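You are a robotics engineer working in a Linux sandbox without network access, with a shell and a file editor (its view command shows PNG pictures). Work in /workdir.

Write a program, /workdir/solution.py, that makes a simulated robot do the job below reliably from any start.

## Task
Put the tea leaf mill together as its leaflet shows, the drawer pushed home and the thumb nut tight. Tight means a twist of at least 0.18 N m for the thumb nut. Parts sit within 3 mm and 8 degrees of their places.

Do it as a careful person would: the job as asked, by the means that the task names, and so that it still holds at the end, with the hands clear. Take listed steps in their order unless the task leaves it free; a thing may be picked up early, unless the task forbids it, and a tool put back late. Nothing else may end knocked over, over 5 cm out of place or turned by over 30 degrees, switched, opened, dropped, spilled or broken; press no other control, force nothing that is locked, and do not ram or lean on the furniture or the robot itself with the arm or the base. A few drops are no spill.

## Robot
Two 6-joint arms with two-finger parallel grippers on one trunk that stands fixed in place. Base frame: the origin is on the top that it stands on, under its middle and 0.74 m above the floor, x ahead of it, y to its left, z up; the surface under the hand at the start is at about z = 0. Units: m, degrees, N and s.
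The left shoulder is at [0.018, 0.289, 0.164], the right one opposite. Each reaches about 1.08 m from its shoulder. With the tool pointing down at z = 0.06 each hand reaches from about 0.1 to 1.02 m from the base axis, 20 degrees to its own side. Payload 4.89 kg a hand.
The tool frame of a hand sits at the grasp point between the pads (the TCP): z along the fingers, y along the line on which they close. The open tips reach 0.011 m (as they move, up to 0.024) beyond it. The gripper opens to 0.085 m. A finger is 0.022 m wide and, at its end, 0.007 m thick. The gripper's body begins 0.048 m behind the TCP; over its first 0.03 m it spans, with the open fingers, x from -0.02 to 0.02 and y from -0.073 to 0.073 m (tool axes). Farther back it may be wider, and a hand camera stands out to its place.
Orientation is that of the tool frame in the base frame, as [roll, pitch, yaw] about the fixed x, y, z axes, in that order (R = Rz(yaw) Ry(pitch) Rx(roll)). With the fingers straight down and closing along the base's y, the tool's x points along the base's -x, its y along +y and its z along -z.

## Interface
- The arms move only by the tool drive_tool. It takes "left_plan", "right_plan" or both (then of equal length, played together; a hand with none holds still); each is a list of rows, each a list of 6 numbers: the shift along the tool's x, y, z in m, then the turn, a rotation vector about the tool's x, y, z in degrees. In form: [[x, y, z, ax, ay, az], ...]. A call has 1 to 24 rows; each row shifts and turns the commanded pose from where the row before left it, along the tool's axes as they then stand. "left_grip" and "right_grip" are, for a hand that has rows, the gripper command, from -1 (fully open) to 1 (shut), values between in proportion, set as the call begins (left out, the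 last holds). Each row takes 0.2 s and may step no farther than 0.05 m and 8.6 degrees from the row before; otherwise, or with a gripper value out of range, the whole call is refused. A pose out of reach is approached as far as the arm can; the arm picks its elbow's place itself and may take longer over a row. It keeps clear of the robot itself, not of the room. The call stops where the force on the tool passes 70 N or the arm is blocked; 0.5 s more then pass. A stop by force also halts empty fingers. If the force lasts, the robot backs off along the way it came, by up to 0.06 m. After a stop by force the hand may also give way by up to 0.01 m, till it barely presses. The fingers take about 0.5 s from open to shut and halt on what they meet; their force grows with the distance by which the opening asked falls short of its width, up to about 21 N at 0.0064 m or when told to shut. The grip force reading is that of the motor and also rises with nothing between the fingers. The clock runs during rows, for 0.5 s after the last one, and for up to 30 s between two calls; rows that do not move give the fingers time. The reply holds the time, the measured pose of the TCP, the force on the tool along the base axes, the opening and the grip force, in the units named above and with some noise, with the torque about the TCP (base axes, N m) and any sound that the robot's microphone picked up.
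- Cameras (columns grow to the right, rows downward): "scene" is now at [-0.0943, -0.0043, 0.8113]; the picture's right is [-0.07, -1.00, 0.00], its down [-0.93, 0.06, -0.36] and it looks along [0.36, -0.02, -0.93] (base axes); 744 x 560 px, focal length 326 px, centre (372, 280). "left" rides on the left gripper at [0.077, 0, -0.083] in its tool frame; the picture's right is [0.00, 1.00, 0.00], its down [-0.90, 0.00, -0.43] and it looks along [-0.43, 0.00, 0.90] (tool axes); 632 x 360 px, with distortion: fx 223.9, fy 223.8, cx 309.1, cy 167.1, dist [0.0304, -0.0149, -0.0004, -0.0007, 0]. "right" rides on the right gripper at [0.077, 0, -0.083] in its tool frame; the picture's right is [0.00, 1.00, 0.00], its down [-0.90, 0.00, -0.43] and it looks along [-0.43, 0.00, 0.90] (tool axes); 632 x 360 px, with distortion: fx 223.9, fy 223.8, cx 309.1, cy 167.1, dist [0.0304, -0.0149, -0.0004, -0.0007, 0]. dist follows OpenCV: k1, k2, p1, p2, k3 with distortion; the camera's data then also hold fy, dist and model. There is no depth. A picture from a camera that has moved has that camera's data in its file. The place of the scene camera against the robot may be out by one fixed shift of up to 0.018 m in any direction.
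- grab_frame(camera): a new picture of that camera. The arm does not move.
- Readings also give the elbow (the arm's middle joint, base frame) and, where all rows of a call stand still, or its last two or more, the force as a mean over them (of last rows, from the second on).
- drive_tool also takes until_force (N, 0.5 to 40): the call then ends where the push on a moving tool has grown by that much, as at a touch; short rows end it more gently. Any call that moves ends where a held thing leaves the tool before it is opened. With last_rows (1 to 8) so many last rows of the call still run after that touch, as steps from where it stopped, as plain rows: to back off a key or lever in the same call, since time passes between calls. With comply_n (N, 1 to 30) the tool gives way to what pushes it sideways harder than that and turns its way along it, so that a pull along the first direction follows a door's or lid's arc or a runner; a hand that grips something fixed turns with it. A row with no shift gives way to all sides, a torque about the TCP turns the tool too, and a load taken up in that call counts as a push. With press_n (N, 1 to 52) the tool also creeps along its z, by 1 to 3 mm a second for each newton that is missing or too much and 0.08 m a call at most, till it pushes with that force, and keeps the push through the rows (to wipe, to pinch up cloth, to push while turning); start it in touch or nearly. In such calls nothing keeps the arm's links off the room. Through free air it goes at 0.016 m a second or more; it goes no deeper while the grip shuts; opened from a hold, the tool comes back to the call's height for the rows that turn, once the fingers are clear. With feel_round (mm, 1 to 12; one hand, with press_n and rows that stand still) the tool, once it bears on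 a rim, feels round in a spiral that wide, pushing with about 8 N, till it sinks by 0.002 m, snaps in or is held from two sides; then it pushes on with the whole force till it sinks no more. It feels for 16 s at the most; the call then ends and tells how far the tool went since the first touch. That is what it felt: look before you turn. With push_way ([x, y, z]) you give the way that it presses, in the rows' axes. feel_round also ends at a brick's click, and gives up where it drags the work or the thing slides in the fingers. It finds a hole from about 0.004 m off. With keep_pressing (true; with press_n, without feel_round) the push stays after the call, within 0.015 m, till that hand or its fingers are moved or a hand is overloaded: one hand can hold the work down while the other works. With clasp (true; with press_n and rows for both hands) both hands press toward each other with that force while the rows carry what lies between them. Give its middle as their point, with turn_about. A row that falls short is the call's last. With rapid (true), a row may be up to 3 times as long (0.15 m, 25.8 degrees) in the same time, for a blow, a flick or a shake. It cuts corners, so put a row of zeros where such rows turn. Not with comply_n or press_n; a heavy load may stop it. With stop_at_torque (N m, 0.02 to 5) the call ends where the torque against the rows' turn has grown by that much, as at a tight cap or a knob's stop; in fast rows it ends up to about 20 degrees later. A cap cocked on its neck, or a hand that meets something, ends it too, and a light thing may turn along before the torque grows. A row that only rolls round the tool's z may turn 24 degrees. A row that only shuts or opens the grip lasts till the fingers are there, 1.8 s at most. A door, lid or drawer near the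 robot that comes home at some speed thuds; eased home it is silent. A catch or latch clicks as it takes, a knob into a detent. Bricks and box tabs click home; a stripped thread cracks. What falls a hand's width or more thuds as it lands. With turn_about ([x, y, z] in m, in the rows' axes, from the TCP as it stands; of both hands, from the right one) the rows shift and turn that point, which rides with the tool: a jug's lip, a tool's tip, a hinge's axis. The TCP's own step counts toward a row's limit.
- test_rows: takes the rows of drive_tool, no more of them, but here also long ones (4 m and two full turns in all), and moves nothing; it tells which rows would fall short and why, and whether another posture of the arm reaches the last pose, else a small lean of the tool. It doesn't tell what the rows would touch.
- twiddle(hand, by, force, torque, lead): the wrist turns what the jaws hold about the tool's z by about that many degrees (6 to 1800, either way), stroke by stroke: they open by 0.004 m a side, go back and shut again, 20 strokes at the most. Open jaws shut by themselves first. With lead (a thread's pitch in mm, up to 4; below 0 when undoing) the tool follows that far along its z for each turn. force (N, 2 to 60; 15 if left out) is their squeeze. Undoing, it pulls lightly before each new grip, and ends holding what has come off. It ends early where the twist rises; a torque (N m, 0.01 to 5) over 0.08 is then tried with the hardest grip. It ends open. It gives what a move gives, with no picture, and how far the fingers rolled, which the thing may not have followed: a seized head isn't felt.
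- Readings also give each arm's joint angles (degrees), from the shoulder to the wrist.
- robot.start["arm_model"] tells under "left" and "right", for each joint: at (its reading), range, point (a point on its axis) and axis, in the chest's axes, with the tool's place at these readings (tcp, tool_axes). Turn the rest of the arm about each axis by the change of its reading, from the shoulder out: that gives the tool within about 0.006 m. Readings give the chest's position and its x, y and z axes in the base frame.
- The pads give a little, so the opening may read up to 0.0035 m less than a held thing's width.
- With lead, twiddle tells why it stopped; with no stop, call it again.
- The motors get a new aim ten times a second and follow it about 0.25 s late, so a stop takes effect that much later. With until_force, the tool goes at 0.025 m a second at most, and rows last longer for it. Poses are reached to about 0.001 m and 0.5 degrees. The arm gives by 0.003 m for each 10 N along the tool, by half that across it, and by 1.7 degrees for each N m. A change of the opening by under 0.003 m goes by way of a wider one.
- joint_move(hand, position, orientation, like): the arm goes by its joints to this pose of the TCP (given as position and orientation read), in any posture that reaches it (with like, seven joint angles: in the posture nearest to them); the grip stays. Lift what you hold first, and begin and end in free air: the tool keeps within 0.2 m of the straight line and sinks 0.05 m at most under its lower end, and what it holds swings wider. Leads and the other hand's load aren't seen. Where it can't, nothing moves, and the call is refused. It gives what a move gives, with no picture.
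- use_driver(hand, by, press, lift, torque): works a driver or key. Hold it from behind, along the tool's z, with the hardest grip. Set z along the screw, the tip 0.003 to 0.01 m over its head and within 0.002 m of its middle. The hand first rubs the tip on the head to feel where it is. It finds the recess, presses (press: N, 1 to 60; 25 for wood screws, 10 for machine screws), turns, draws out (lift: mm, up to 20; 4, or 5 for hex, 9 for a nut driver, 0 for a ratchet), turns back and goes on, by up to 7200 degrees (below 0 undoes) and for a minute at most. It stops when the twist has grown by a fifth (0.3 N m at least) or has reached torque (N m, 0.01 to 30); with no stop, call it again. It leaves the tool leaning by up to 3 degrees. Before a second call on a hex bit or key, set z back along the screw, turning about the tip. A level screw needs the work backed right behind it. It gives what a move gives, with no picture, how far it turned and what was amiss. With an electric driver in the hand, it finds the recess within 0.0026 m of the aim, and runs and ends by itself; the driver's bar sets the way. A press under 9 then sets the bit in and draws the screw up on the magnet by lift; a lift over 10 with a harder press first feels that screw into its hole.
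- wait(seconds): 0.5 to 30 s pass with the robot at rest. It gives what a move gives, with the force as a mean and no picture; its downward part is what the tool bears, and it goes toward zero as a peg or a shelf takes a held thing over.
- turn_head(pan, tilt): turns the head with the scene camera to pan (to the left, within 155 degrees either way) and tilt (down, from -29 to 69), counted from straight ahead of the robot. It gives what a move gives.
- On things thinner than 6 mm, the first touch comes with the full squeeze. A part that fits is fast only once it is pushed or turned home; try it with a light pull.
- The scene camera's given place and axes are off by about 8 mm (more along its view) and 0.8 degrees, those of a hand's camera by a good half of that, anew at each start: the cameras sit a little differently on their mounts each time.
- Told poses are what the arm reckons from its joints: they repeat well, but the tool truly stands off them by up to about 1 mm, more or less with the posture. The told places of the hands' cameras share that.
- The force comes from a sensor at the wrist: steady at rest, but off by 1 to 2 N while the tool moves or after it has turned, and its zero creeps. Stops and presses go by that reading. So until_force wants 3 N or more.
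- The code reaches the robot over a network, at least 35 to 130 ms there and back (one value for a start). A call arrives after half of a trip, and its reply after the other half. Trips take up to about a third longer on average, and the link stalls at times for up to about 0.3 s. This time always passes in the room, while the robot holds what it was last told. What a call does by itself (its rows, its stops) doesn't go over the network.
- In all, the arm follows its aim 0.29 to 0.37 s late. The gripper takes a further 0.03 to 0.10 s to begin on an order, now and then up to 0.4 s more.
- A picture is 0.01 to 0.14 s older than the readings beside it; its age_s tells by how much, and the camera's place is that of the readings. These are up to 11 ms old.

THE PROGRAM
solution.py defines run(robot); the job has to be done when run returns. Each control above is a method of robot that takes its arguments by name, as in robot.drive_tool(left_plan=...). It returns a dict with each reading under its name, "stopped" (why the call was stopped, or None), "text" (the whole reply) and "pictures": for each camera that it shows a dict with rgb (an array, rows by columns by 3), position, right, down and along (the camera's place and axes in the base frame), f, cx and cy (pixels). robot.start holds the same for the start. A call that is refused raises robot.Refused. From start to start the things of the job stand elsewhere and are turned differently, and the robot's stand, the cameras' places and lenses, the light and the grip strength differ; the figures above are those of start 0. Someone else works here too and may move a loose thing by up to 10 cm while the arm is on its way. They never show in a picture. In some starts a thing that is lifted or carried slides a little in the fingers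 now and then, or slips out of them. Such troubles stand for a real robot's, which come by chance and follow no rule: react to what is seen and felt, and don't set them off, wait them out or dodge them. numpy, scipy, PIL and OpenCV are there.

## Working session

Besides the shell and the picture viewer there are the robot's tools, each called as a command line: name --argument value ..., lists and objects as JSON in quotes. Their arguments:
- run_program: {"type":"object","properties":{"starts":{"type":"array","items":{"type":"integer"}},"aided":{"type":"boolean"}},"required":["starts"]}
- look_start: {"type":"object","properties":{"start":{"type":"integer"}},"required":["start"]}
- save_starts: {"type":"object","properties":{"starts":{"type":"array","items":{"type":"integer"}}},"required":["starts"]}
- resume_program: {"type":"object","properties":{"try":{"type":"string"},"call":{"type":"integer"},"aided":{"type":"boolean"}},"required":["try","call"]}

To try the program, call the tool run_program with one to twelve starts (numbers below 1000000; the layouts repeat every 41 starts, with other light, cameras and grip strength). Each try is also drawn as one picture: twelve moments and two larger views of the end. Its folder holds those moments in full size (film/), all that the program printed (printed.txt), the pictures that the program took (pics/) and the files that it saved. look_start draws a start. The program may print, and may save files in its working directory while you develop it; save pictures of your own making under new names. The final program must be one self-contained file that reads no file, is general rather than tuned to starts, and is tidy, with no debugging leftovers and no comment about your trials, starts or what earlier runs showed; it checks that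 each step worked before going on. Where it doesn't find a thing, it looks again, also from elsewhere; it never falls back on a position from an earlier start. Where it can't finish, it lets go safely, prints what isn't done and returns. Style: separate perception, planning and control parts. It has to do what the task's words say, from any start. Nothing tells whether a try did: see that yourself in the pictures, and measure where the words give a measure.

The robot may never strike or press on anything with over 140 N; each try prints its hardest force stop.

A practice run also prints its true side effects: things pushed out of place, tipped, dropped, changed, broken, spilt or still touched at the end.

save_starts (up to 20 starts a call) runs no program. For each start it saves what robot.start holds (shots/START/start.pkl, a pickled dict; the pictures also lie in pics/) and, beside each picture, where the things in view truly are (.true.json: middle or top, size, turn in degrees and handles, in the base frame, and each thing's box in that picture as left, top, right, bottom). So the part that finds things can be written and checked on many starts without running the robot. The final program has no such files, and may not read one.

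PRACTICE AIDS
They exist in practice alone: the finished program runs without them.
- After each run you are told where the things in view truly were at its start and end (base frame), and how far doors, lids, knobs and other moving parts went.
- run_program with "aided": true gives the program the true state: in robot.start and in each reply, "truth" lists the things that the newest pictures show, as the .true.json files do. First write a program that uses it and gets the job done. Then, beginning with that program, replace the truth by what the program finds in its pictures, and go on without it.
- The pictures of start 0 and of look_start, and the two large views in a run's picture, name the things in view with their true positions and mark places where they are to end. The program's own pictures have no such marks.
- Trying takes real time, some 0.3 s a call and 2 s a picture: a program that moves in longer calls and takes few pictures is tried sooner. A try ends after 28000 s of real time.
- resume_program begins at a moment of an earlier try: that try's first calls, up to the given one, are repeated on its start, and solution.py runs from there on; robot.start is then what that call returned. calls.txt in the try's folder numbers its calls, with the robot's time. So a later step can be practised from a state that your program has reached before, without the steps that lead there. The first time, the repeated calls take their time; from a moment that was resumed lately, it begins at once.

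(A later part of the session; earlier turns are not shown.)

```bash
cd /workdir; sed -n 1,400p src/d_planning.py
```

```text
# =============================================================================
# Planning
#
# A hand's state is [x, y, z, yaw, tilt]: the TCP, and the tool turned from
# straight down. The camera is on the side opposite to the yaw, and a positive
# tilt lowers it. The yaw is not wrapped, so it tells how the wrist is wound.
# =============================================================================


SIDES = ("right", "left")  # the right hand first: the wall hems the left one in
OTHER = {"left": "right", "right": "left"}


def tool_axes(states):
    """The tool's axes, as columns, for an array of states."""
    ahead, side = heading(states[..., 3]), heading(states[..., 3] + 90)
    tilt = np.radians(states[..., 4:5])
    return np.stack([-ahead * np.cos(tilt) - UP * np.sin(tilt), side,
                     ahead * np.sin(tilt) - UP * np.cos(tilt)], axis=-1)


def tool_frame(state):
    return Frame(state[:3], tool_axes(np.asarray(state, float)))


def shifted(state, shift):
    return np.asarray(state, float) + np.r_[shift, 0.0, 0.0]


def between(a, b, step=0.012, turn=4.0):
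    """States on the straight way from a to b, both included."""
    count = max(np.linalg.norm(b[:3] - a[:3]) / step, np.linalg.norm(b[3:] - a[3:]) / turn)
    return np.linspace(a, b, int(np.ceil(count)) + 1)


def leaflet_distance(points):
    x, y, z = np.moveaxis(points, -1, 0)
    front = unit(np.array([-LEAFLET_TOP, LEAFLET_LEAN]))
    back = unit(np.array([LEAFLET_TOP, LEAFLET_DEPTH - LEAFLET_LEAN]))
    profile = np.max([front[0] * x + front[1] * z, back[0] * (x - LEAFLET_DEPTH) + back[1] * z,
                      z - LEAFLET_TOP], axis=0)
    beside = np.abs(y) - LEAFLET_HALF_WIDTH
    return np.hypot(np.maximum(profile, 0), np.maximum(beside, 0)) + np.minimum(np.maximum(profile, beside), 0)


def thing_distance(thing, points):
    """From points in a thing's frame to a simple hull of it."""
    if thing is LEAFLET:
        return leaflet_distance(points) - 0.007
    if thing is MILL:
        return np.min([box_distance(points, (-0.066, -0.066, 0), (0.066, 0.066, 0.012)),
                       box_distance(points, (-0.055, -0.055, 0), (0.055, 0.055, 0.078)),
                       segment_distance(points, UP * 0.08, UP * (SPINDLE_TIP - 0.004)) - 0.005], axis=0)
    if thing.round:
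        rim = np.hypot(points[..., 0], points[..., 1])
        return box_distance(np.stack([rim, points[..., 2]], axis=-1), (-1, 0), (thing.radius, thing.height))
    return box_distance(points, *thing.shape.bounds)


def hand_balls(opening):
    """Balls [x, y, z, radius] that cover the fingers, the gripper and its camera, in the tool frame."""
    tip, half = tip_reach(opening), opening / 2
    balls = [(0, 0, z, 0.041) for z in (-0.105, -0.14, -0.175, -0.21)]
    balls += [(-0.038, 0, -0.1, 0.022), (0.055, 0, -0.105, 0.02), (0.084, 0, -0.097, 0.028)]
    for s in (-1, 1):
        balls += [(x, s * (half + 0.0035), tip - z, 0.005) for x in (-0.007, 0.007) for z in (0.005, 0.014)]
        balls += [(0, s * (half + 0.006), tip - 0.028, 0.013), (0, s * (half + 0.008), tip - 0.048, 0.018),
                  (0, s * (0.04 + 0.18 * opening), -0.062, 0.02), (0, s * 0.02, -0.07, 0.022)]
    return np.array(balls)


def load_balls(load):
    """Balls that cover a held part, in the tool frame."""
    form, in_tool = load.form, load.in_tool
    low, high = form.shape.bounds
    if form.round:
        radius = min(form.radius, form.height / 2)
        ring = heading(np.arange(0, 360, 45)) * (form.radius - radius) + form.middle
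        return np.c_[in_tool(ring), np.full(len(ring), radius * 1.15)]
    radius = (high - low).min() / 2
    grid = itertools.product(*(np.linspace(a + radius, b - radius, int(np.ceil((b - a) / radius / 1.5 - 0.3)))
                               for a, b in zip(low, high)))
    centres = in_tool(list(grid))
    return np.c_[centres, np.full(len(centres), radius * 1.15)]


class Linkage:
    """One arm's links, in the elbow-up posture that it starts in."""

    def __init__(self, model, chest):
        self.base, shoulder, _, elbow, wrist, knuckle, _ = np.array(model["point"]) + chest
        tcp, pointing = np.array(model["tcp"]) + chest, np.array(model["tool_axes"])[2]
        inward = unit(shoulder - self.base)
        self.side = np.sign(self.base[1])
        self.upper_offset, self.fore_offset, self.tool_offset = (np.array([shoulder, elbow, knuckle]) - self.base) @ inward
        self.upper = np.linalg.norm(np.cross(elbow - shoulder, inward))
        self.fore = np.linalg.norm(wrist - elbow)
        self.tool = (tcp - knuckle) @ pointing
        self.link = np.linalg.norm(tcp - self.tool * pointing - knuckle)
        self.limits = np.delete(model["range"], 2, axis=0)

    def solve(self, states):
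        """The joints' slack (degrees; below 0 out of reach) and the links, as (end, end, radius) by name."""
        axes = tool_axes(states)
        pointing = axes[..., 2]
        corner = states[:, :3] - self.tool * pointing
        out = corner - self.base
        span = np.maximum(np.hypot(out[:, 0], out[:, 1]), 1e-6)
        swing = azimuth(out) + self.side * np.degrees(np.arcsin(np.minimum(self.tool_offset / span, 1)))
        ahead, inward = heading(swing), heading(swing - 90 * self.side)
        link = unit(np.cross(inward, pointing)) * self.side
        knuckle = corner - self.link * link
        reach, rise = np.sum((knuckle - self.base) * ahead, axis=1), knuckle[:, 2] - self.base[2]
        far = np.hypot(reach, rise)
        bend = np.arccos(np.clip((far**2 - self.upper**2 - self.fore**2) / (2 * self.upper * self.fore), -1, 1))
        lean = np.arctan2(reach, rise) - np.arctan2(self.fore * np.sin(bend), self.upper + self.fore * np.cos(bend))
        nod = lean + bend + np.arctan2(link[:, 2], np.sum(link * ahead, axis=1))
        splay = np.degrees(np.arccos(np.clip(np.sum(inward * pointing, axis=1), -1, 1)))
        roll = np.degrees(np.arctan2(np.sum(link * axes[..., 1], axis=1), np.sum(link * -axes[..., 0], axis=1)))
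        roll = states[:, 3] - swing + wrap(-roll - states[:, 3] + swing)
        joints = np.c_[-self.side * swing, np.degrees(np.c_[lean, bend, nod]), splay, self.side * roll]
        slack = np.minimum(joints - self.limits[:, 0], self.limits[:, 1] - joints).min(axis=1)
        slack = np.min([slack, np.degrees(bend) - 8, 58 - np.abs(splay - 90),
                        (span - self.tool_offset - 0.025) * 1000], axis=0)
        shoulder = self.base + self.upper_offset * inward
        elbow = shoulder + self.upper * (ahead * np.sin(lean)[:, None] + UP * np.cos(lean)[:, None])
        step = (self.upper_offset - self.fore_offset) * inward
        wrist = knuckle - (self.tool_offset - self.fore_offset) * inward
        base = np.broadcast_to(self.base, shoulder.shape)
        links = {"base": (base * (1, 1, 0), base + 0.02 * UP, 0.063),
                 "shoulder": (base + 0.038 * inward, shoulder + 0.02 * inward, 0.06),
                 "upper arm": (shoulder, elbow, 0.051),
                 "bulge": (elbow + 0.17 * (shoulder - elbow), elbow + 0.15 * (shoulder - elbow), 0.075),
                 "elbow": (elbow + 0.01 * inward, elbow - step + 0.012 * inward, 0.057),
                 "forearm": (elbow - step, wrist, 0.04),
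                 "wrist": (wrist - 0.02 * inward, knuckle, 0.041),
                 "knuckle": (knuckle - 0.01 * link, corner + 0.01 * link, 0.041),
                 "hand": (corner - 0.02 * pointing, corner + 0.13 * pointing, 0.041)}
        return slack, links

    def swing(self, state):
        """The azimuth of the arm's plane, which is the yaw with the wrist at its middle."""
        out = state[:3] - self.tool * tool_axes(state)[:, 2] - self.base
        lead = np.degrees(np.arcsin(min(self.tool_offset / max(np.hypot(*out[:2]), 1e-6), 1)))
        return azimuth(out) + self.side * lead

    def unwound(self, state):
        """The same pose, with the yaw at which the wrist is within half a turn of its middle."""
        state = np.array(state, float)
        swing = self.swing(state)
        state[3] = swing + wrap(state[3] - swing)
        return state


MAST = [(np.array(a), np.array(b), radius) for a, b, radius in (
    ((0.0, 0, 0.0), (0.0, 0, 0.035), 0.056),
    ((0.035, 0, 0.08), (-0.1, 0, 0.085), 0.037),
    ((-0.01, 0, 0.1), (-0.13, 0, 0.8), 0.018),
    ((-0.11, -0.05, 0.84), (-0.11, 0.05, 0.84), 0.08))]


def arm_capsules(linkage, state):
    """An arm with its hand, as (end, end, radius)."""
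    hand = tool_frame(state)
    return [(a[0], b[0], radius) for a, b, radius in linkage.solve(state[None])[1].values()] + [
        (*hand([(0, -0.04, -0.05), (0, 0.04, -0.05)]), 0.04),
        (*hand([(0, -0.04, -0.01), (0, 0.04, -0.01)]), 0.025),
        (*hand([(0, 0, -0.1), (0.084, 0, -0.097)]), 0.03)]


class Space:
    """The room for one hand's moves, with the other arm standing still.

    Gaps are what is left beyond the margins, so any gap of 0 or more will do.
    """

    HAND_MARGIN, LINK_MARGIN = 0.035, 0.04  # from the arms, as the robot itself keeps them
    ROOM_MARGIN = 0.012
    CRUISE_MARGIN, CLOSE_MARGIN = 0.02, 0.003

    def __init__(self, world, linkage, opening, load=None, other_arm=()):
        self.world, self.linkage, self.other_arm = world, linkage, other_arm
        self.balls = hand_balls(opening)
        self.bare = len(self.balls)
        if load is not None:
            self.balls = np.vstack([self.balls, load_balls(load)])

    def gaps(self, states, close=False, touching=()):
        """The least gap at each state; close work may go low, and among the things it is touching."""
        return self.all_gaps(states, close, touching).min(axis=1)

    def all_gaps(self, states, close=False, touching=()):
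        """A row for each state, a column for each obstacle."""
        states = np.atleast_2d(states)
        slack, links = self.linkage.solve(states)
        hand = states[:, None, :3] + np.einsum("nij,bj->nbi", tool_axes(states), self.balls[:, :3])
        points, radii = [hand], [self.balls[:, 3]]
        for name, count in (("hand", 2), ("knuckle", 4), ("wrist", 4), ("forearm", 10),
                            ("elbow", 4), ("bulge", 1), ("upper arm", 10), ("shoulder", 4)):
            a, b, radius = links[name]
            points.append(np.linspace(a, b, count, axis=1))
            radii.append(np.full(count, radius))
        points, radii = np.concatenate(points, axis=1), np.concatenate(radii)
        held, outer = len(self.balls), len(self.balls) + 6
        apart = np.full(len(radii), self.LINK_MARGIN)
        apart[:held], apart[self.bare:held] = self.HAND_MARGIN, self.CLOSE_MARGIN
        apart += self.world.caution

        def least(distances, margins):
            return (distances - (radii + margins)[:distances.shape[1]]).min(axis=1)

        gaps = [(slack - 3) / 300, least(self.world.wall - points[..., 1], self.ROOM_MARGIN)]
        gaps.append(least(capsule_distances(points, MAST).min(axis=2), self.ROOM_MARGIN + self.world.caution))
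        if self.other_arm:
            gaps.append(least(capsule_distances(points, self.other_arm).min(axis=2), apart))
        for name, count in (("base", outer), ("shoulder", outer), ("upper arm", outer), ("bulge", held),
                            ("forearm", self.bare)):
            a, b, radius = links[name]
            gaps.append(least(segment_distance(points[:, :count], a[:, None], b[:, None]) - radius, apart))
        gaps.append(least(hand[:, :7, 2], 0.008) if close else least(hand[..., 2], self.world.floor))
        gaps.append((points[..., 2] - radii)[:, held + 2:].min(axis=1) - HOPPER.height - self.ROOM_MARGIN)
        for thing, place in self.world.everything().items():
            if thing.part not in touching:
                reach = points if thing in (MILL, LEAFLET) else hand
                gaps.append(least(thing_distance(thing, place.local(reach)),
                                  self.CLOSE_MARGIN if close else self.CRUISE_MARGIN))
        return np.transpose(gaps)

    def way_out(self, start):
        """The corners of a way up out of the work, as far as there is room, and then off whatever it is too near to."""
        rise = between(start, raised(start, PERCH))
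        gaps = self.gaps(rise, close=True, touching=(MILL, *STEPS))
        top = rise[np.minimum.accumulate(gaps) >= min(gaps[0], 0) - 0.001][-1]
        steps = 0.025 * unit(np.array(list(itertools.product((0, -1, 1), repeat=3))))
        aside = np.array([shifted(top, step) for step in steps])
        scores = np.minimum(self.gaps(aside, close=True), 0.005)
        scores[0] += 0.007
        return [top, aside[scores.argmax()]]

    def route(self, start, goal):
        """The corners of a clear way from start to goal, or None. Only by its ends is it as near to things as they are."""
        ends = np.array([start, goal])
        end_gaps = self.all_gaps(ends)

        def free(states):
            away = np.linalg.norm((states[:, None] - ends)[..., :2], axis=2)
            bars = (end_gaps + 0.25 * np.maximum(away - 0.06, 0)[..., None]).min(axis=1)
            return (self.all_gaps(states) >= np.minimum(bars, 0) - 0.001).all(axis=1)

        def clear(a, b):
            return free(between(a, b)).all()

        if self.gaps(goal, close=True, touching=(MILL, *STEPS))[0] < -0.004:
            return None
        if clear(start, goal):
            return [goal]
        stops = np.vstack([ends, *(some[free(some)][:50] for some in self._stops(start, goal))])
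        apart = stops[:, None] - stops
        costs = (np.linalg.norm(apart[..., :3], axis=2) + np.linalg.norm(apart[..., 3:], axis=2) / 400) ** 1.5 + 0.03
        passed = set()
        for _ in range(150):
            before = dijkstra(costs, indices=1, return_predecessors=True)[1]
            path = [0]
            while before[path[-1]] >= 0:
                path.append(before[path[-1]])
            for leg in set(zip(path, path[1:])) - passed:
                if clear(*stops[list(leg)]):
                    passed.add(leg)
                else:
                    costs[leg] = costs[leg[::-1]] = np.inf
            if passed.issuperset(zip(path, path[1:])):
                return self._shorten(stops[path], clear) if len(path) > 1 else None
        return None

    @staticmethod
    def _stops(start, goal):
        """Some lots of states that a way might go by."""
        random = np.random.default_rng(0)
        yield np.array([np.r_[end[:2], max(end[2], z), end[3], tilt]
                        for end in (start, goal) for z in (0, 0.25, 0.32) for tilt in (end[4], 0)])
        for end in (start, goal):
            yield end + random.normal(0, (0.07, 0.07, 0.05, 25, 12), (150, 5))
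        low, high = sorted((start[3], goal[3]))
        for reach in (0.3, 0.6):
            yield random.uniform((0.15, -reach, 0.22, low - 25, 0), (0.2 + reach, reach, 0.2 + reach / 2, high + 25, 0), (150, 5))

    @staticmethod
    def _shorten(way, clear):
        corners, at = [], 0
        while at < len(way) - 1:
            at = next((k for k in range(len(way) - 1, at + 1, -1) if clear(way[at], way[k])), at + 1)
            corners.append(way[at])
        return corners


CAMERA_IN_TOOL = np.array([0.077, 0.0, -0.083])
CLEAR_SIGHT = 19.0  # the angle from the tool's z at which the camera looks past the fingers, with room all round
ALL_YAWS = np.arange(0, 360, 15.0)
STROKE = 150.0  # how far to either side of its middle the wrist turns the nut
PERCH = 0.225  # the height of the TCP from which it looks before it goes down
STIR = 0.008  # the radius of the circles in which the mill is slid as it is turned


def viewing_state(target, yaw, slant, distance):
    """The camera looks at the target in the yaw's direction, slanting from straight down; backward if below 0."""
    camera = target - distance * tool_frame([0, 0, 0, yaw, slant]).R[:, 2]
    tilt = slant - CLEAR_SIGHT
    return np.r_[camera - tool_frame([0, 0, 0, yaw, tilt])(CAMERA_IN_TOOL), yaw, tilt]


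def holding_state(hold, place, yaw, tilt):
    """The state that puts the pads on the hold. Tilted pads meet it near their lowest corner."""
    across, _, pointing = tool_frame([0, 0, 0, yaw, tilt]).R.T
    tip = place(hold.point) - 0.0066 * np.clip(tilt / 30, -1, 1) * across * (1, 1, 0) + 0.011 * abs(across[2]) * UP
    return np.r_[tip - tip_reach(hold.width) * pointing, yaw, tilt]


def pinching(form, place, pinch, turn, yaw, tilt):
    """The state that pinches a fallen part, and the load, which is to be set down turned toward upright by so much."""
    after = tipped(form.part, form.axis, form.angle - np.sign(form.angle) * turn)
    own = place * form.inner
    goal = own * after.inner.inverse()
    across, _, pointing = tool_frame([0, 0, 0, yaw, tilt]).R.T
    tip = own(pinch.point) + 0.008 * pointing
    for table, gap in ((place, 0.002), (goal, -0.001)):
        up = table.R[:, 2]
        tip += up * max(gap + 0.011 * abs(across @ up) - table.local(tip)[2], 0)
    state = np.r_[tip - tip_reach(pinch.width) * pointing, yaw, tilt]
    return state, Load(after, pinch, tool_frame(state).inverse() * goal, for_fitting=False)


def placing_state(load, goal, yaw=None):
    """The state that stands a held part at the goal. A round part gets the yaw, another the winding nearest to it."""
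    up = load.in_tool.R[:, 2]
    tilt = np.degrees(np.arctan2(-up[0], -up[2]))
    if not load.form.round:
        needed = goal.yaw - (tool_frame([0, 0, 0, 0, tilt]) * load.in_tool).yaw
        yaw = needed if yaw is None else yaw + wrap(needed - yaw)
    return np.r_[goal.p - tool_frame([0, 0, 0, yaw, tilt])(load.in_tool.p), yaw, tilt]


def at_depth(state, mill, y):
    """The state shifted along the drawer's way, till the TCP has this y in the mill's frame."""
    return shifted(state, mill.R[:, 1] * (y - mill.local(state[:3])[1]))


def drawer_states(load, mill, yaw=None, play=0.001):
    """The held drawer before its slot, this far over the slot's floor, and then as far in as the fingers allow."""
    out = placing_state(load, mill * Frame((0, -0.105, DRAWER.seat[2] + play)), yaw)
    return out, at_depth(out, mill, -0.08)


def pushing_states(mill, yaw, tilt):
    """Shut fingers behind the knob of the half open drawer, and then on the knob with the drawer home."""
    across, _, pointing = tool_frame([0, 0, 0, yaw, tilt]).R.T
    corner = tip_reach(0) * pointing + 0.011 * across * np.sign(across @ mill.R[:, 1])
    return [np.r_[mill((0, y, 0.029)) - corner, yaw, tilt] for y in (KNOB_HOME - 0.053, KNOB_HOME)]


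def stirring(start, goal):
    """States that drag the mill along in small circles: while it slides, a light twist is enough to turn it."""
    turn = goal[3] - start[3]
    way = np.linspace(start, goal, 8 * max(int(np.ceil(abs(turn) / 8)), 2) + 1)
    way[1:-1, :3] += STIR * heading(np.copysign(45, turn) * np.arange(1, len(way) - 1))
    return way[1:]


def carried(state, before, after):
    """The state that keeps to a thing as it goes from one place to another."""
    return np.r_[after(before.local(state[:3])), state[3] + wrap(after.yaw - before.yaw), state[4]]


def backed_off(state, distance):
    return shifted(state, -distance * tool_axes(state)[:, 2])


def raised(state, height):
    return np.r_[state[:2], max(state[2], height), state[3:]]


def from_above(way, height=PERCH):
    """The way, led in to from a perch straight over its first state."""
    return [*np.linspace(raised(way[0], height), way[0], 4)[:-1], *way]


def gape(hold):
    """The opening with which the fingers go round a hold."""
    return min(hold.width + 0.024, FULL_OPENING)


def slack_grip(hold):
    """The opening with which they let go of it."""
    return min(hold.width + 0.016, FULL_OPENING)


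@dataclass
class Choice:
    """A way for one hand (states, the first of them reached through free air), and a rest for the other."""
```

```bash
cd /workdir; sed -n 400,660p src/d_planning.py; cat dev/x_log.py
```

```text
    """A way for one hand (states, the first of them reached through free air), and a rest for the other."""

    side: str
    way: np.ndarray
    rest: np.ndarray
    score: float


@dataclass
class Grasp:
    """How a part is to be taken up, and how it will then sit in the hand."""

    choice: Choice
    load: Load


class Planner:
    """Chooses among ways for the hands."""

    ENOUGH = 0.015  # a gap beyond this is no better

    def __init__(self, world, arms):
        self.world = world
        self.arms = arms  # by side: they tell their present state and opening
        self.linkages = {side: arm.linkage for side, arm in arms.items()}

    def imagining(self, thing, place):
        """A planner for the world with a thing elsewhere."""
        world = replace(self.world, places=Places(self.world.places), last_seen=dict(self.world.last_seen))
        world.put(thing, place)
        return Planner(world, self.arms)

    def space(self, side, opening, load=None, rest=None):
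        other = OTHER[side]
        rest = self.arms[other].state if rest is None else rest
        return Space(self.world, self.linkages[side], opening, load, arm_capsules(self.linkages[other], rest))

    def rests(self, side):
        """States in which an idle arm may wait, swung to all sides."""
        linkage = self.linkages[side]
        options = []
        for swing in linkage.side * np.array([0, 15, 30, 45, 65, 90, 125, -30, -60]):
            foot = linkage.base * (1, 1, 0) + linkage.tool_offset * heading(swing - 90 * linkage.side)
            options.append([[*(foot + reach * heading(swing) + z * UP), swing, 0] for reach, z in
                            ((0.62, 0.45), (0.48, 0.5), (0.34, 0.45), (0.34, 0.62), (0.26, 0.7))])
        options = np.array(options)
        clear = Space(self.world, linkage, FULL_OPENING).gaps(options.reshape(-1, 5)).reshape(len(options), -1) >= 0
        clear &= (options[..., 0] > -0.25) & (options[..., 0] < 0.72) & (options[..., 1] > -0.8)
        return np.array([states[fine.argmax()] for states, fine in zip(options, clear) if fine.any()])

    def home(self, side, other_states):
        """The first of a hand's rests that leaves room for the other arm in all of these states."""
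        rests = self.rests(side)
        gaps = np.min([self.space(side, FULL_OPENING, None, state).gaps(rests) for state in other_states], axis=0)
        return first(rest for rest, gap in zip(rests, gaps) if gap >= 0.01)

    def moves(self, choice):
        """The legs (side, corners) that bring the idle hand to its rest and the other to the chosen way, or None."""
        side, other = choice.side, OTHER[choice.side]
        go, rest = (side, choice.way[0]), (other, choice.rest)
        passing = between(self.arms[other].state, choice.rest, 0.08, 20)
        homes = [(side, self.home(side, states)) for states in ([choice.rest], passing)]
        homes += [(side, state) for state in self.rests(side)[3:6]]
        for plan in ([rest, go], *([home, rest, go] for home in homes if home[1] is not None)):
            states, legs = {hand: arm.state for hand, arm in self.arms.items()}, []
            for hand, goal in plan:
                if np.abs((goal - states[hand]) * (300, 300, 300, 1, 1)).max() > 1.5 or goal is go[1]:
                    space = self.space(hand, self.arms[hand].opening, self.world.loads.get(hand), states[OTHER[hand]])
                    legs.append((hand, space.route(states[hand], goal)))
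                    states[hand] = goal
                    if not legs[-1][1]:
                        break
            else:
                return legs
        return None

    def choose(self, side, ways, opening, load=None, close=True, touching=(), costs=0.0):
        """The clearest of the ways, less its cost, or None where none is clear."""
        linkage, other = self.linkages[side], OTHER[side]
        ways = np.array(ways, float)
        for way in ways:
            way[:, 3] += linkage.unwound(way[0])[3] - way[0, 3]
        costs = costs + 1e-5 * np.abs(ways[:, 0, 3] - self.arms[side].state[3])

        def gaps(space):
            return space.gaps(ways.reshape(-1, 5), close, touching).reshape(len(ways), -1).min(axis=1)

        alone = gaps(Space(self.world, linkage, opening, load))
        ways, alone, costs = ways[alone >= 0], alone[alone >= 0], costs[alone >= 0]
        hope = np.max(np.minimum(alone, self.ENOUGH) - costs, initial=-np.inf)
        best, tries, idle = None, 4, self.arms[other].state
        rests = [idle] * bool(idle[2] > 0.4 or other in self.world.loads) + list(self.rests(other))
        for count, rest in enumerate(rests if len(ways) else ()):
            bother = 0.005 + 0.0005 * count if count else 0.0
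            bar = best.score if best else -np.inf
            if hope - bother <= bar or not tries:
                break
            space = self.space(side, opening, load, rest)
            together = gaps(space)
            scores = np.where(together >= 0, np.minimum(alone, np.minimum(together + 0.008, self.ENOUGH)) - costs, -np.inf)
            if scores.max() - bother > bar:
                way, home = ways[scores.argmax()], self.home(side, [rest])
                if home is not None and space.route(home, way[0]):
                    best = Choice(side, way, rest, scores.max() - bother)
                else:
                    tries -= 1
        return best

    def viewing(self, side, target, bearing, slant, distance, close=False):
        """A way to where the camera looks at the target, as near to this bearing and slant as may be."""
        changes = list(itertools.product(np.arange(-180, 180, 20), (0, 12), (0, 0.06, 0.14), (0, 180)))
        states = [viewing_state(target, bearing + turn + about, (slant - steeper) * (-1 if about else 1), distance + back)
                  for turn, steeper, back, about in changes]
        ways = [from_above([state]) if close else [state] for state in states]
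        costs = np.abs(changes) @ (4e-4, 6e-4, 0.1, 1e-5)
        return self.choose(side, ways, self.arms[side].opening, self.world.loads.get(side), close, costs=costs)

    def approach(self, side, options):
        """The grasp for the clearest of these pairs of a state and a load, or None."""
        ways = [from_above([backed_off(grip, back) for back in (0.07, 0.045, 0.02, 0)], height)
                for height in (PERCH, 0.14) for grip, _ in options]
        load = options[0][1]
        choice = self.choose(side, ways, gape(load.hold), touching=(load.part,), costs=np.repeat((0, 0.01), len(options)))
        return choice and Grasp(choice, min(options, key=lambda option: abs(wrap(option[0][3] - choice.way[-1][3])))[1])

    def grasps(self, side, part, for_fitting):
        """Clear grasps of a part where it stands, the best liked first."""
        place = self.world.places[part]
        for hold in part.holds if for_fitting else part.spare_holds:
            for tilt, yaws in itertools.product(hold.tilts, [[place.yaw + yaw] for yaw in hold.yaws] or [ALL_YAWS]):
                grips = [holding_state(hold, place, yaw, tilt) for yaw in yaws]
                yield self.approach(side, [(grip, Load(part, hold, tool_frame(grip).inverse() * place, for_fitting))
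                                           for grip in grips])

    def pinches(self, side, form, to_turn):
        """Clear grasps of a fallen part: from the side that is to come up, or else only to fetch it as it lies."""
        place = self.world.places[form]
        places = [Frame.upright(*place.p, yaw) for yaw in ALL_YAWS] if form.round else [place]
        for pinch in form.part.pinches:
            jaw = form.inner.R[:, pinch.axis]
            if not to_turn and abs(jaw[2]) < 0.4:
                ways = itertools.product([0], ANY_TILT, azimuth(jaw) + np.array([90, -90]))
            elif pinch.axis == form.axis:
                top = azimuth(np.sign(form.angle) * np.cross(jaw, UP))
                ways = [(turn, tilt, top + 180 * (tilt > 0)) for turn in ((90, 75) if abs(form.angle) < 135 else (100, 90))
                        for high in (35, 43, 27) for tilt in (high - turn, high) if high - turn > -70]
            else:
                continue
            for turn, tilt, yaw in ways:
                yield self.approach(side, [pinching(form, lies, pinch, turn, lies.yaw + yaw, tilt) for lies in places])

    def fitting(self, side, load):
        """The way that brings a held part to its seat."""
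        part, seat = load.part, self.world.seat(load.part)
        if part is DRAWER:
            out, inside = drawer_states(load, self.world.places[MILL])
            ways = [from_above([out, inside, *pushing_states(self.world.places[MILL], *out[3:])])]
        elif part is NUT:
            middle = self.linkages[side].swing(placing_state(load, seat, 0))
            ways = [from_above([placing_state(load, seat, middle + roll) for roll in np.linspace(STROKE, -STROKE, 11)])]
        else:
            states = [placing_state(load, seat, yaw) for yaw in (ALL_YAWS if part.round else [None])]
            ways = [from_above([state], state[2] + SPINDLE_TIP + 0.03 - part.seat[2]) for state in states]
        return self.choose(side, ways, slack_grip(load.hold), load, touching=(MILL, part, *self.world.fitted))

    def pushing(self):
        """A way that pushes the drawer home."""
        mill = self.world.places[MILL]
        ways = [from_above(pushing_states(mill, mill.yaw + yaw, tilt)) for yaw, tilt in ((90, 0), (-90, -32), (-90, -42))]
        return first(self.choose(side, ways, 0.0, touching=(MILL, *self.world.fitted)) for side in SIDES)

    def direct(self, form):
        """A grasp from which a standing part can be fitted, or a fallen one turned; None if there is none."""
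        if form is form.part:
            return first(grasp for side in SIDES for grasp in self.grasps(side, form, True)
                         if grasp and self.fitting(side, grasp.load))
        return first(grasp for side in SIDES for grasp in self.pinches(side, form, True)
                     if grasp and any(self.setting_down(side, grasp.load, spot) for spot in self.free_spots(grasp.load.form)))

    def at_seat(self, part):
        """A grasp of the part in its seat; None if there is no room at the mill to fit it, wherever it comes from."""
        loads = [Load(part, hold, tool_frame(holding_state(hold, Frame(), yaw, tilt)).inverse())
                 for hold in part.holds for tilt in hold.tilts for yaw in hold.yaws or (0,)]
        return first(Grasp(choice, load) for side in SIDES for load in loads for choice in [self.fitting(side, load)] if choice)

    def free_spots(self, form):
        """Places on the table with room round them, those near the part and the middle first."""
        spots = np.array(list(itertools.product(np.arange(0.16, 0.5, 0.035), np.arange(-0.35, 0.36, 0.035), [0.01])))
        room = [thing_distance(thing, place.local(spots)) for thing, place in self.world.places.items()
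                if thing.part is not form.part]
        room += [np.linalg.norm((spots - linkage.base)[:, :2], axis=1) - 0.22 for linkage in self.linkages.values()]
        spots = spots[np.min(room, axis=0) > form.radius + 0.035] * (1, 1, 0)
        last = self.world.last_seen[form.part]
        far = np.linalg.norm(spots - last.p, axis=1) + 0.7 * np.linalg.norm(spots - (0.3, 0, 0), axis=1)
        return [Frame.upright(*point, last.yaw + turn) * Frame(-form.middle * (1, 1, 0))
                for point in spots[np.argsort(far)][:25]
                for turn in ((0,) if form.round else (0, 45, -45, 90, -90, 135, -135, 180))]

    def setting_down(self, side, load, spot):
        ways = [from_above([placing_state(load, spot, yaw)]) for yaw in (ALL_YAWS if load.form.round else [None])]
        return self.choose(side, ways, slack_grip(load.hold), load, touching=(load.part,))

    def handy(self, form, spot):
        """Whether the work could go on with the part at this spot, with room to spare."""
        grasp = self.imagining(form.settled, spot).direct(form.settled)
        return grasp is not None and grasp.choice.score > 0.004

    def parking(self, side, load):
        """A way to set a held part down, if possible where it is handy."""
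        options = ((spot, self.setting_down(side, load, spot)) for spot in self.free_spots(load.form))
        anywhere = None
        for spot, choice in options:
            if choice and self.handy(load.form, spot):
                return choice
            anywhere = anywhere or choice
        return anywhere

    def relay(self, form):
        """A grasp that takes a part from an awkward place to a handy one, or None."""
        options = self.grasps if form is form.part else self.pinches
        grasps = [grasp for side in SIDES for grasp in itertools.islice(filter(None, options(side, form, False)), 3)]
        grasps.sort(key=lambda grasp: (grasp.choice.side != SIDES[0]) * 0.01 - min(grasp.choice.score, 0.008))
        for spot in self.free_spots(form) if grasps else ():
            grasp = first(grasp for grasp in grasps if self.setting_down(grasp.choice.side, grasp.load, spot))
            if grasp and self.handy(form, spot):
                return grasp
        return None

    def mill_move(self, parts):
        """The way that turns the mill by its square shank, and shifts it if need be, till these parts can be fitted."""
        mill, hold = self.world.places[MILL], MILL.holds[0]
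        shifts = [np.zeros(3), *(heading(np.arange(0, 360, 45)) * 0.035)]
        moves = sorted(itertools.product((0, 25, -25, 50, -50, 80, -80, 110, -110, 145, -145, 180, -180), shifts),
                       key=lambda move: abs(move[0]) + 2000 * np.linalg.norm(move[1]))
        for turn, shift in moves[1:]:
            steps = np.linspace(0, 1, 3 + abs(turn) // 12)
            places = [Frame.upright(*(mill.p + shift * k), mill.yaw + turn * k) for k in steps]
            there = self.imagining(MILL, places[-1])
            if not self._mill_passes(places) or not all(map(there.at_seat, parts)):
                continue
            ways = []
            for yaw in hold.yaws:
                grips = [holding_state(hold, place, mill.yaw + yaw + turn * k, 0) for place, k in zip(places, steps)]
                ways.append([raised(grips[0], PERCH), *grips, raised(grips[-1], PERCH)])
            choice = first(self.choose(side, ways, gape(hold), touching=(MILL, *self.world.fitted)) for side in SIDES)
            if choice:
                return choice
        return None

    def _mill_passes(self, places):
        corners = np.array(square(0.066, 0.012))
        outline = np.concatenate([np.linspace(a, b, 12) for a, b in zip(corners, np.roll(corners, 1, axis=0))])
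        points = np.array([place(outline) for place in places])
        gaps = [thing_distance(thing, place.local(points)) for thing, place in self.world.places.items()
                if thing is not MILL]
        feet = [(linkage.base * (1, 1, 0), linkage.base, 0.075) for linkage in self.linkages.values()]
        gaps = np.min([*gaps, capsule_distances(points, MAST + feet).min(axis=2)], axis=(0, 2))
        return gaps.min() >= min(STIR + 0.008, gaps[0] - 0.001)
# ---- development logging ----
import pickle as _pk, time as _tm, traceback as _tb, builtins as _bi, os as _os
_BY={p.name:p for p in STEPS}; _BY['leaflet']=LEAFLET; _BY['leaf mill base']=MILL
_LOG=open('log.txt','w'); _S=dict(T={},n=0,job=None,t0=_tm.time())
def _log(*a): _bi.print(*a,file=_LOG,flush=True)
def print(*a): _bi.print('[%.0f]'%_S['job'].link.readings['t'],*[str(x)[:150] for x in a]); _log('PRINT',*a); 'short' in str(a) and _log('     TEXT',_S.get('text'),[_S['job'].link.readings[s+'_joint angles'] for s in SIDES])
def _true(th):
    c=np.array(th['centre']); n=th['name']; F=Frame.upright(c[0],c[1],th['foot_top_z'][0],th['yaw'])
    if n=='leaflet': return Frame.upright(c[0],c[1],0,th['yaw']+90)*Frame((-0.0965,0,0))
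    return F*Frame({'powder drawer':(0,0.0105,0),'mill crank':(-0.0365,0,0)}.get(n,(0,0,0)))
def _tw(F): return np.r_[F.p*1000,Rotation.from_matrix(F.R).as_rotvec(degrees=True)].round(1).tolist()
def _plain(F): return (F.p,F.R)
_STATES=open('states.pkl','wb')
def _key(t): return t.name if t is t.part else (t.name,t.axis,t.angle)
def _thing(k): return _BY[k] if isinstance(k,str) else tipped(_BY[k[0]],*k[1:])
def _nm(t): return t.name.split()[-1]+('' if t is t.part else '(%s%d)'%('XYZ'[t.axis],t.angle))
def _state(job):
    w=job.world; P=lambda d:{_key(t):_plain(p) for t,p in d.items()}
    return dict(places=P(w.places),last_seen=P(w.last_seen),fitted=[t.name for t in w.fitted],table=w.table,wall=w.wall,front_known=w.front_known,known=dict(_S['T']),
        mounts={s:m and _plain(m) for s,m in job.eyes.mounts.items()},tumbled=[t.name for t in w.tumbled],nut_tight=w.nut_tight,
        loads={s:dict(part=_key(l.form),width=l.hold.width,point=l.hold.point,axis=getattr(l.hold,'axis',None),taken=_plain(l.taken),looked=l.looked and _plain(l.looked),slip=_plain(l.slip),for_fitting=l.for_fitting) for s,l in w.loads.items()})
def _restore(job,R):
    w=job.world; w.table,w.wall,w.front_known=R['table'],R['wall'],R['front_known']; w.fitted=tuple(_BY[n] for n in R['fitted'])
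    w.places.update({_thing(n):Frame(*p) for n,p in R['places'].items()}); w.last_seen.update({_BY[n]:Frame(*p) for n,p in R['last_seen'].items()})
    w.tumbled={_BY[n] for n in R.get('tumbled',())}; w.nut_tight=R.get('nut_tight',False)
    for s in SIDES: job.eyes.cameras[s]=Frame(*R['cameras'][s]); job.eyes.mounts[s]=R['mounts'][s] and Frame(*R['mounts'][s])
    for s,l in R['loads'].items():
        t=_thing(l['part']); pt=l.get('point') or t.part.holds[0].point
        w.loads[s]=Load(t,Hold(pt,l['width'],()) if l.get('axis') is None else Pinch(l['axis'],pt,l['width']),Frame(*l['taken']),for_fitting=l.get('for_fitting',True),looked=l.get('looked') and Frame(*l['looked']),slip=Frame(*l['slip']) if 'slip' in l else Frame())
class _Robot:
    def __init__(s,r):
        s._r=r; s.start=r.start; s.Refused=r.Refused; s.calls=_S.get('calls0',0); R=_S.get('resume')
        if R:
            s.start={**r.start,'arm_model':R['arm_model'],'chest position':R['chest'],'pictures':dict.fromkeys(SIDES,dict(position=(0,0,0),right=(1,0,0),down=(0,1,0),along=(0,0,1)))}
            _S['T']={**R['known'],**_S['T']}
    def __getattr__(s,name):
        def f(**k):
            if name=='test_rows':
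                r=s._r.test_rows(**k); s.calls+=1; _S['text']=r['text']; return r
            job=_S['job']; _pk.dump((s.calls,_state(job)),_STATES); _STATES.flush()
            r=getattr(s._r,name)(**k); s.calls+=1
            if 'right_position' in r and name!='test_rows': _S['text']=' | '.join(l for l in r['text'].split('\n') if not l.startswith(('left_','right_','chest','head','t:','truth')))[:700]
            for th in r.get('truth') or []: _S['T'][th['name']]=th
            if name=='grab_frame':
                _S['n']+=1; w=job.world; side=k['camera']; m=job.eyes.mounts[side]; ld=w.loads.get(side)
                _pk.dump(dict(side=side,pic=dict(r['pictures'][side]),last={a:b for a,b in job.link.readings.items() if a not in('pictures','truth')},truth=r.get('truth'),known=dict(_S['T']),mount=m and _plain(m),camera=_plain(job.eyes.cameras[side]),
                    tumbled=[t.name for t in w.tumbled],last_seen={t.name:_plain(p) for t,p in w.last_seen.items()},places={_key(t):_plain(p) for t,p in w.places.items()},fitted=[t.name for t in w.fitted],table=w.table,
                    load=ld and (_key(ld.form),_plain(ld.in_tool),ld.hold.width,ld.taken and _plain(ld.taken),ld.looked and _plain(ld.looked)),step=_S.get('step')),open('v%03d.pkl'%_S['n'],'wb'))
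                _log('  #%d picture v%03d %s'%(s.calls,_S['n'],side))
            elif 'right_position' in r:
                side=k.get('hand') or ('left' if 'left_plan' in k else 'right'); job.link.readings=r; a=job.hands.arms[side]
                _log('  #%d t%.1f %s %s %d rows %s'%(s.calls,r['t'],name,side[0],len(k.get(side+'_plan',())),{x:(y if not isinstance(y,float) else round(y,2)) for x,y in k.items() if not x.endswith('plan') and x not in('push_way','hand')} or ''),
                     (a.state*[1e3,1e3,1e3,1,1]).round(1).tolist(),'F',r[side+'_force'],'M',r[side+'_moment'],'o',r[side+'_opening'],(r['stopped'] or '')[:200],
                     {x:y for x,y in r.items() if not x.startswith(('left','right','chest','head')) and x not in('t','text','stopped','truth','pictures')} or '')
                if name=='twiddle' or 'feel_round' in k: _log('     TEXT',' | '.join(l for l in r['text'].split('\n') if not l.startswith(('left','right','chest','head')))[:600])
            return r
        return f
def _trace(cls,name):
    f=getattr(cls,name)
    def g(self,*a,**k):
        t=_tm.process_time(); _S['step']=name
        _log('>>',name,*[x.name if isinstance(x,Thing) else _nm(x.form) if isinstance(x,Load) else '%s %s score %.3f'%(x.side,(x.way[-1]*[1e3,1e3,1e3,1,1]).round(0).tolist(),x.score) if isinstance(x,Choice) else x if isinstance(x,str) else '' for x in a])
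        return f(self,*a,**k)
    setattr(cls,name,g)
for _c,_ns in ((Job,'take park turn_mill put_on tighten slide_in push_home check take_again'),(Eyes,'survey seek calibrate find_front inspect seating')):
    for _n in _ns.split():
        if hasattr(_c,_n): _trace(_c,_n)
_take_in=take_in
def take_in(world,view,*a,**k):
    shown=_take_in(world,view,*a,**k); out=[]
    if _S.get('quiet'): return shown
    for t,b in shown.items():
        th=_S['T'].get(t.name); e=''
        f=world.form(t) or t
        if th and (th['tilt']>3 or f is not t): e=' e%s TRUE tilt %d yaw %d z%.0f'%(((b.place(f.middle)-th['centre'])*1000).round(1).tolist(),th['tilt'],th['yaw'],1000*th['centre'][2])+' y%.0f'%b.place.yaw
        elif th: e=' e%s'%((b.place.p-_true(th).p)[:2]*1000).round(1).tolist()+('' if t.round else ' y%.1f'%wrap(b.place.yaw-th['yaw']))+(' TILT%d'%th['tilt'] if th['tilt']>3 else '')
        else: e=' @%s'%(b.place.p[:2]*1000).round(0).tolist()+('' if t.round else ' y%.0f'%b.place.yaw)
        out.append('%s c%.2f s%.2f v%.1f%s'%(_nm(f),b.colour,b.support,b.share,e))
    _log('     shown:',' | '.join(out),'; missing',[t.name.split()[-1] for t in SEARCH_ORDER if world.loose(t) and not world.form(t)]); return shown
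_follow=follow_load
def follow_load(view,load,*a):
    first=load.looked is None; b=_follow(view,load,*a); th=_S['T'].get(load.part.name); P=view.hand*load.in_tool
    _log('     load:','FIRST' if first else '','s%.2f'%b.support,'slip',np.array(_tw(load.pads.inverse()*load.slip*load.pads))[[0,2,4]].tolist(),th and 'true-used %s tilt %s/%.0f'%(((np.array(th['centre'])-P(load.form.middle))*1000).round(1).tolist(),th['tilt'],P.lean)); return b
_seat=seat_check
def seat_check(view,world,part):
    r=_seat(view,world,part); th=_S['T'].get(part.name); m=_S['T'].get(MILL.name)
    _log('     seat:',part.name,'out %.1f'%(1000*r),th and m and 'true %s tilt %s'%(_tw((_true(m)*Frame(part.seat)).inverse()*_true(th)),th['tilt'])); return r
_att=attitude
def attitude(world,part,views):
    r=_att(world,part,views); th=_S['T'].get(part.name)
    _log('     ATTITUDE',r and (_nm(r[0]),_tw(r[1])),th and 'true %s tilt %s yaw %s'%(th['centre'],th['tilt'],th['yaw'])); return r
_front=front_of
def front_of(signs):
    r=_front(signs); _log('     front',r,[' '.join('%d:%.1f/%.2f'%(k,*x) for k,x in enumerate(s) if x[0]) for s in signs]); return r
_cal=calibrate
def calibrate(world,views):
    _S['quiet']=True; r=_cal(world,views); _S['quiet']=False; _log('     MOUNT',r and _tw(r))
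    for v in views: take_in(world,v)
    return r
_leaf=find_leaflet
def find_leaflet(views):
    r=_leaf(views); th=_S['T'].get('leaflet'); _log('     LEAFLET',r and _tw(r),r and th and _tw(_true(th).inverse()*r),'wall',_S['job'].world.wall,_S['job'].world.table.round(3).tolist()); return r
_init=Job.__init__
def _job_init(self,robot):
    _S['job']=self; _init(self,robot)
    if 'resume' in _S: _restore(self,_S['resume'])
    _pk.dump(dict(arm_model=robot.start['arm_model'],chest=robot.start['chest position'],cameras={s:_plain(c) for s,c in self.eyes.cameras.items()}),_STATES)
Job.__init__=_job_init
_run=run
def run(robot):
    for th in robot.start.get('truth') or []: _S['T'][th['name']]=th
    r=_Robot(robot)
    try: _run(r)
    except Exception: _bi.print(_tb.format_exc()[-1500:]); _log(_tb.format_exc())
    print('end; calls %d pictures %d real %.0f s cpu %.0f s'%(r.calls,_S['n'],_tm.time()-_S['t0'],_tm.process_time()))
Job.SETBACKS=8
```

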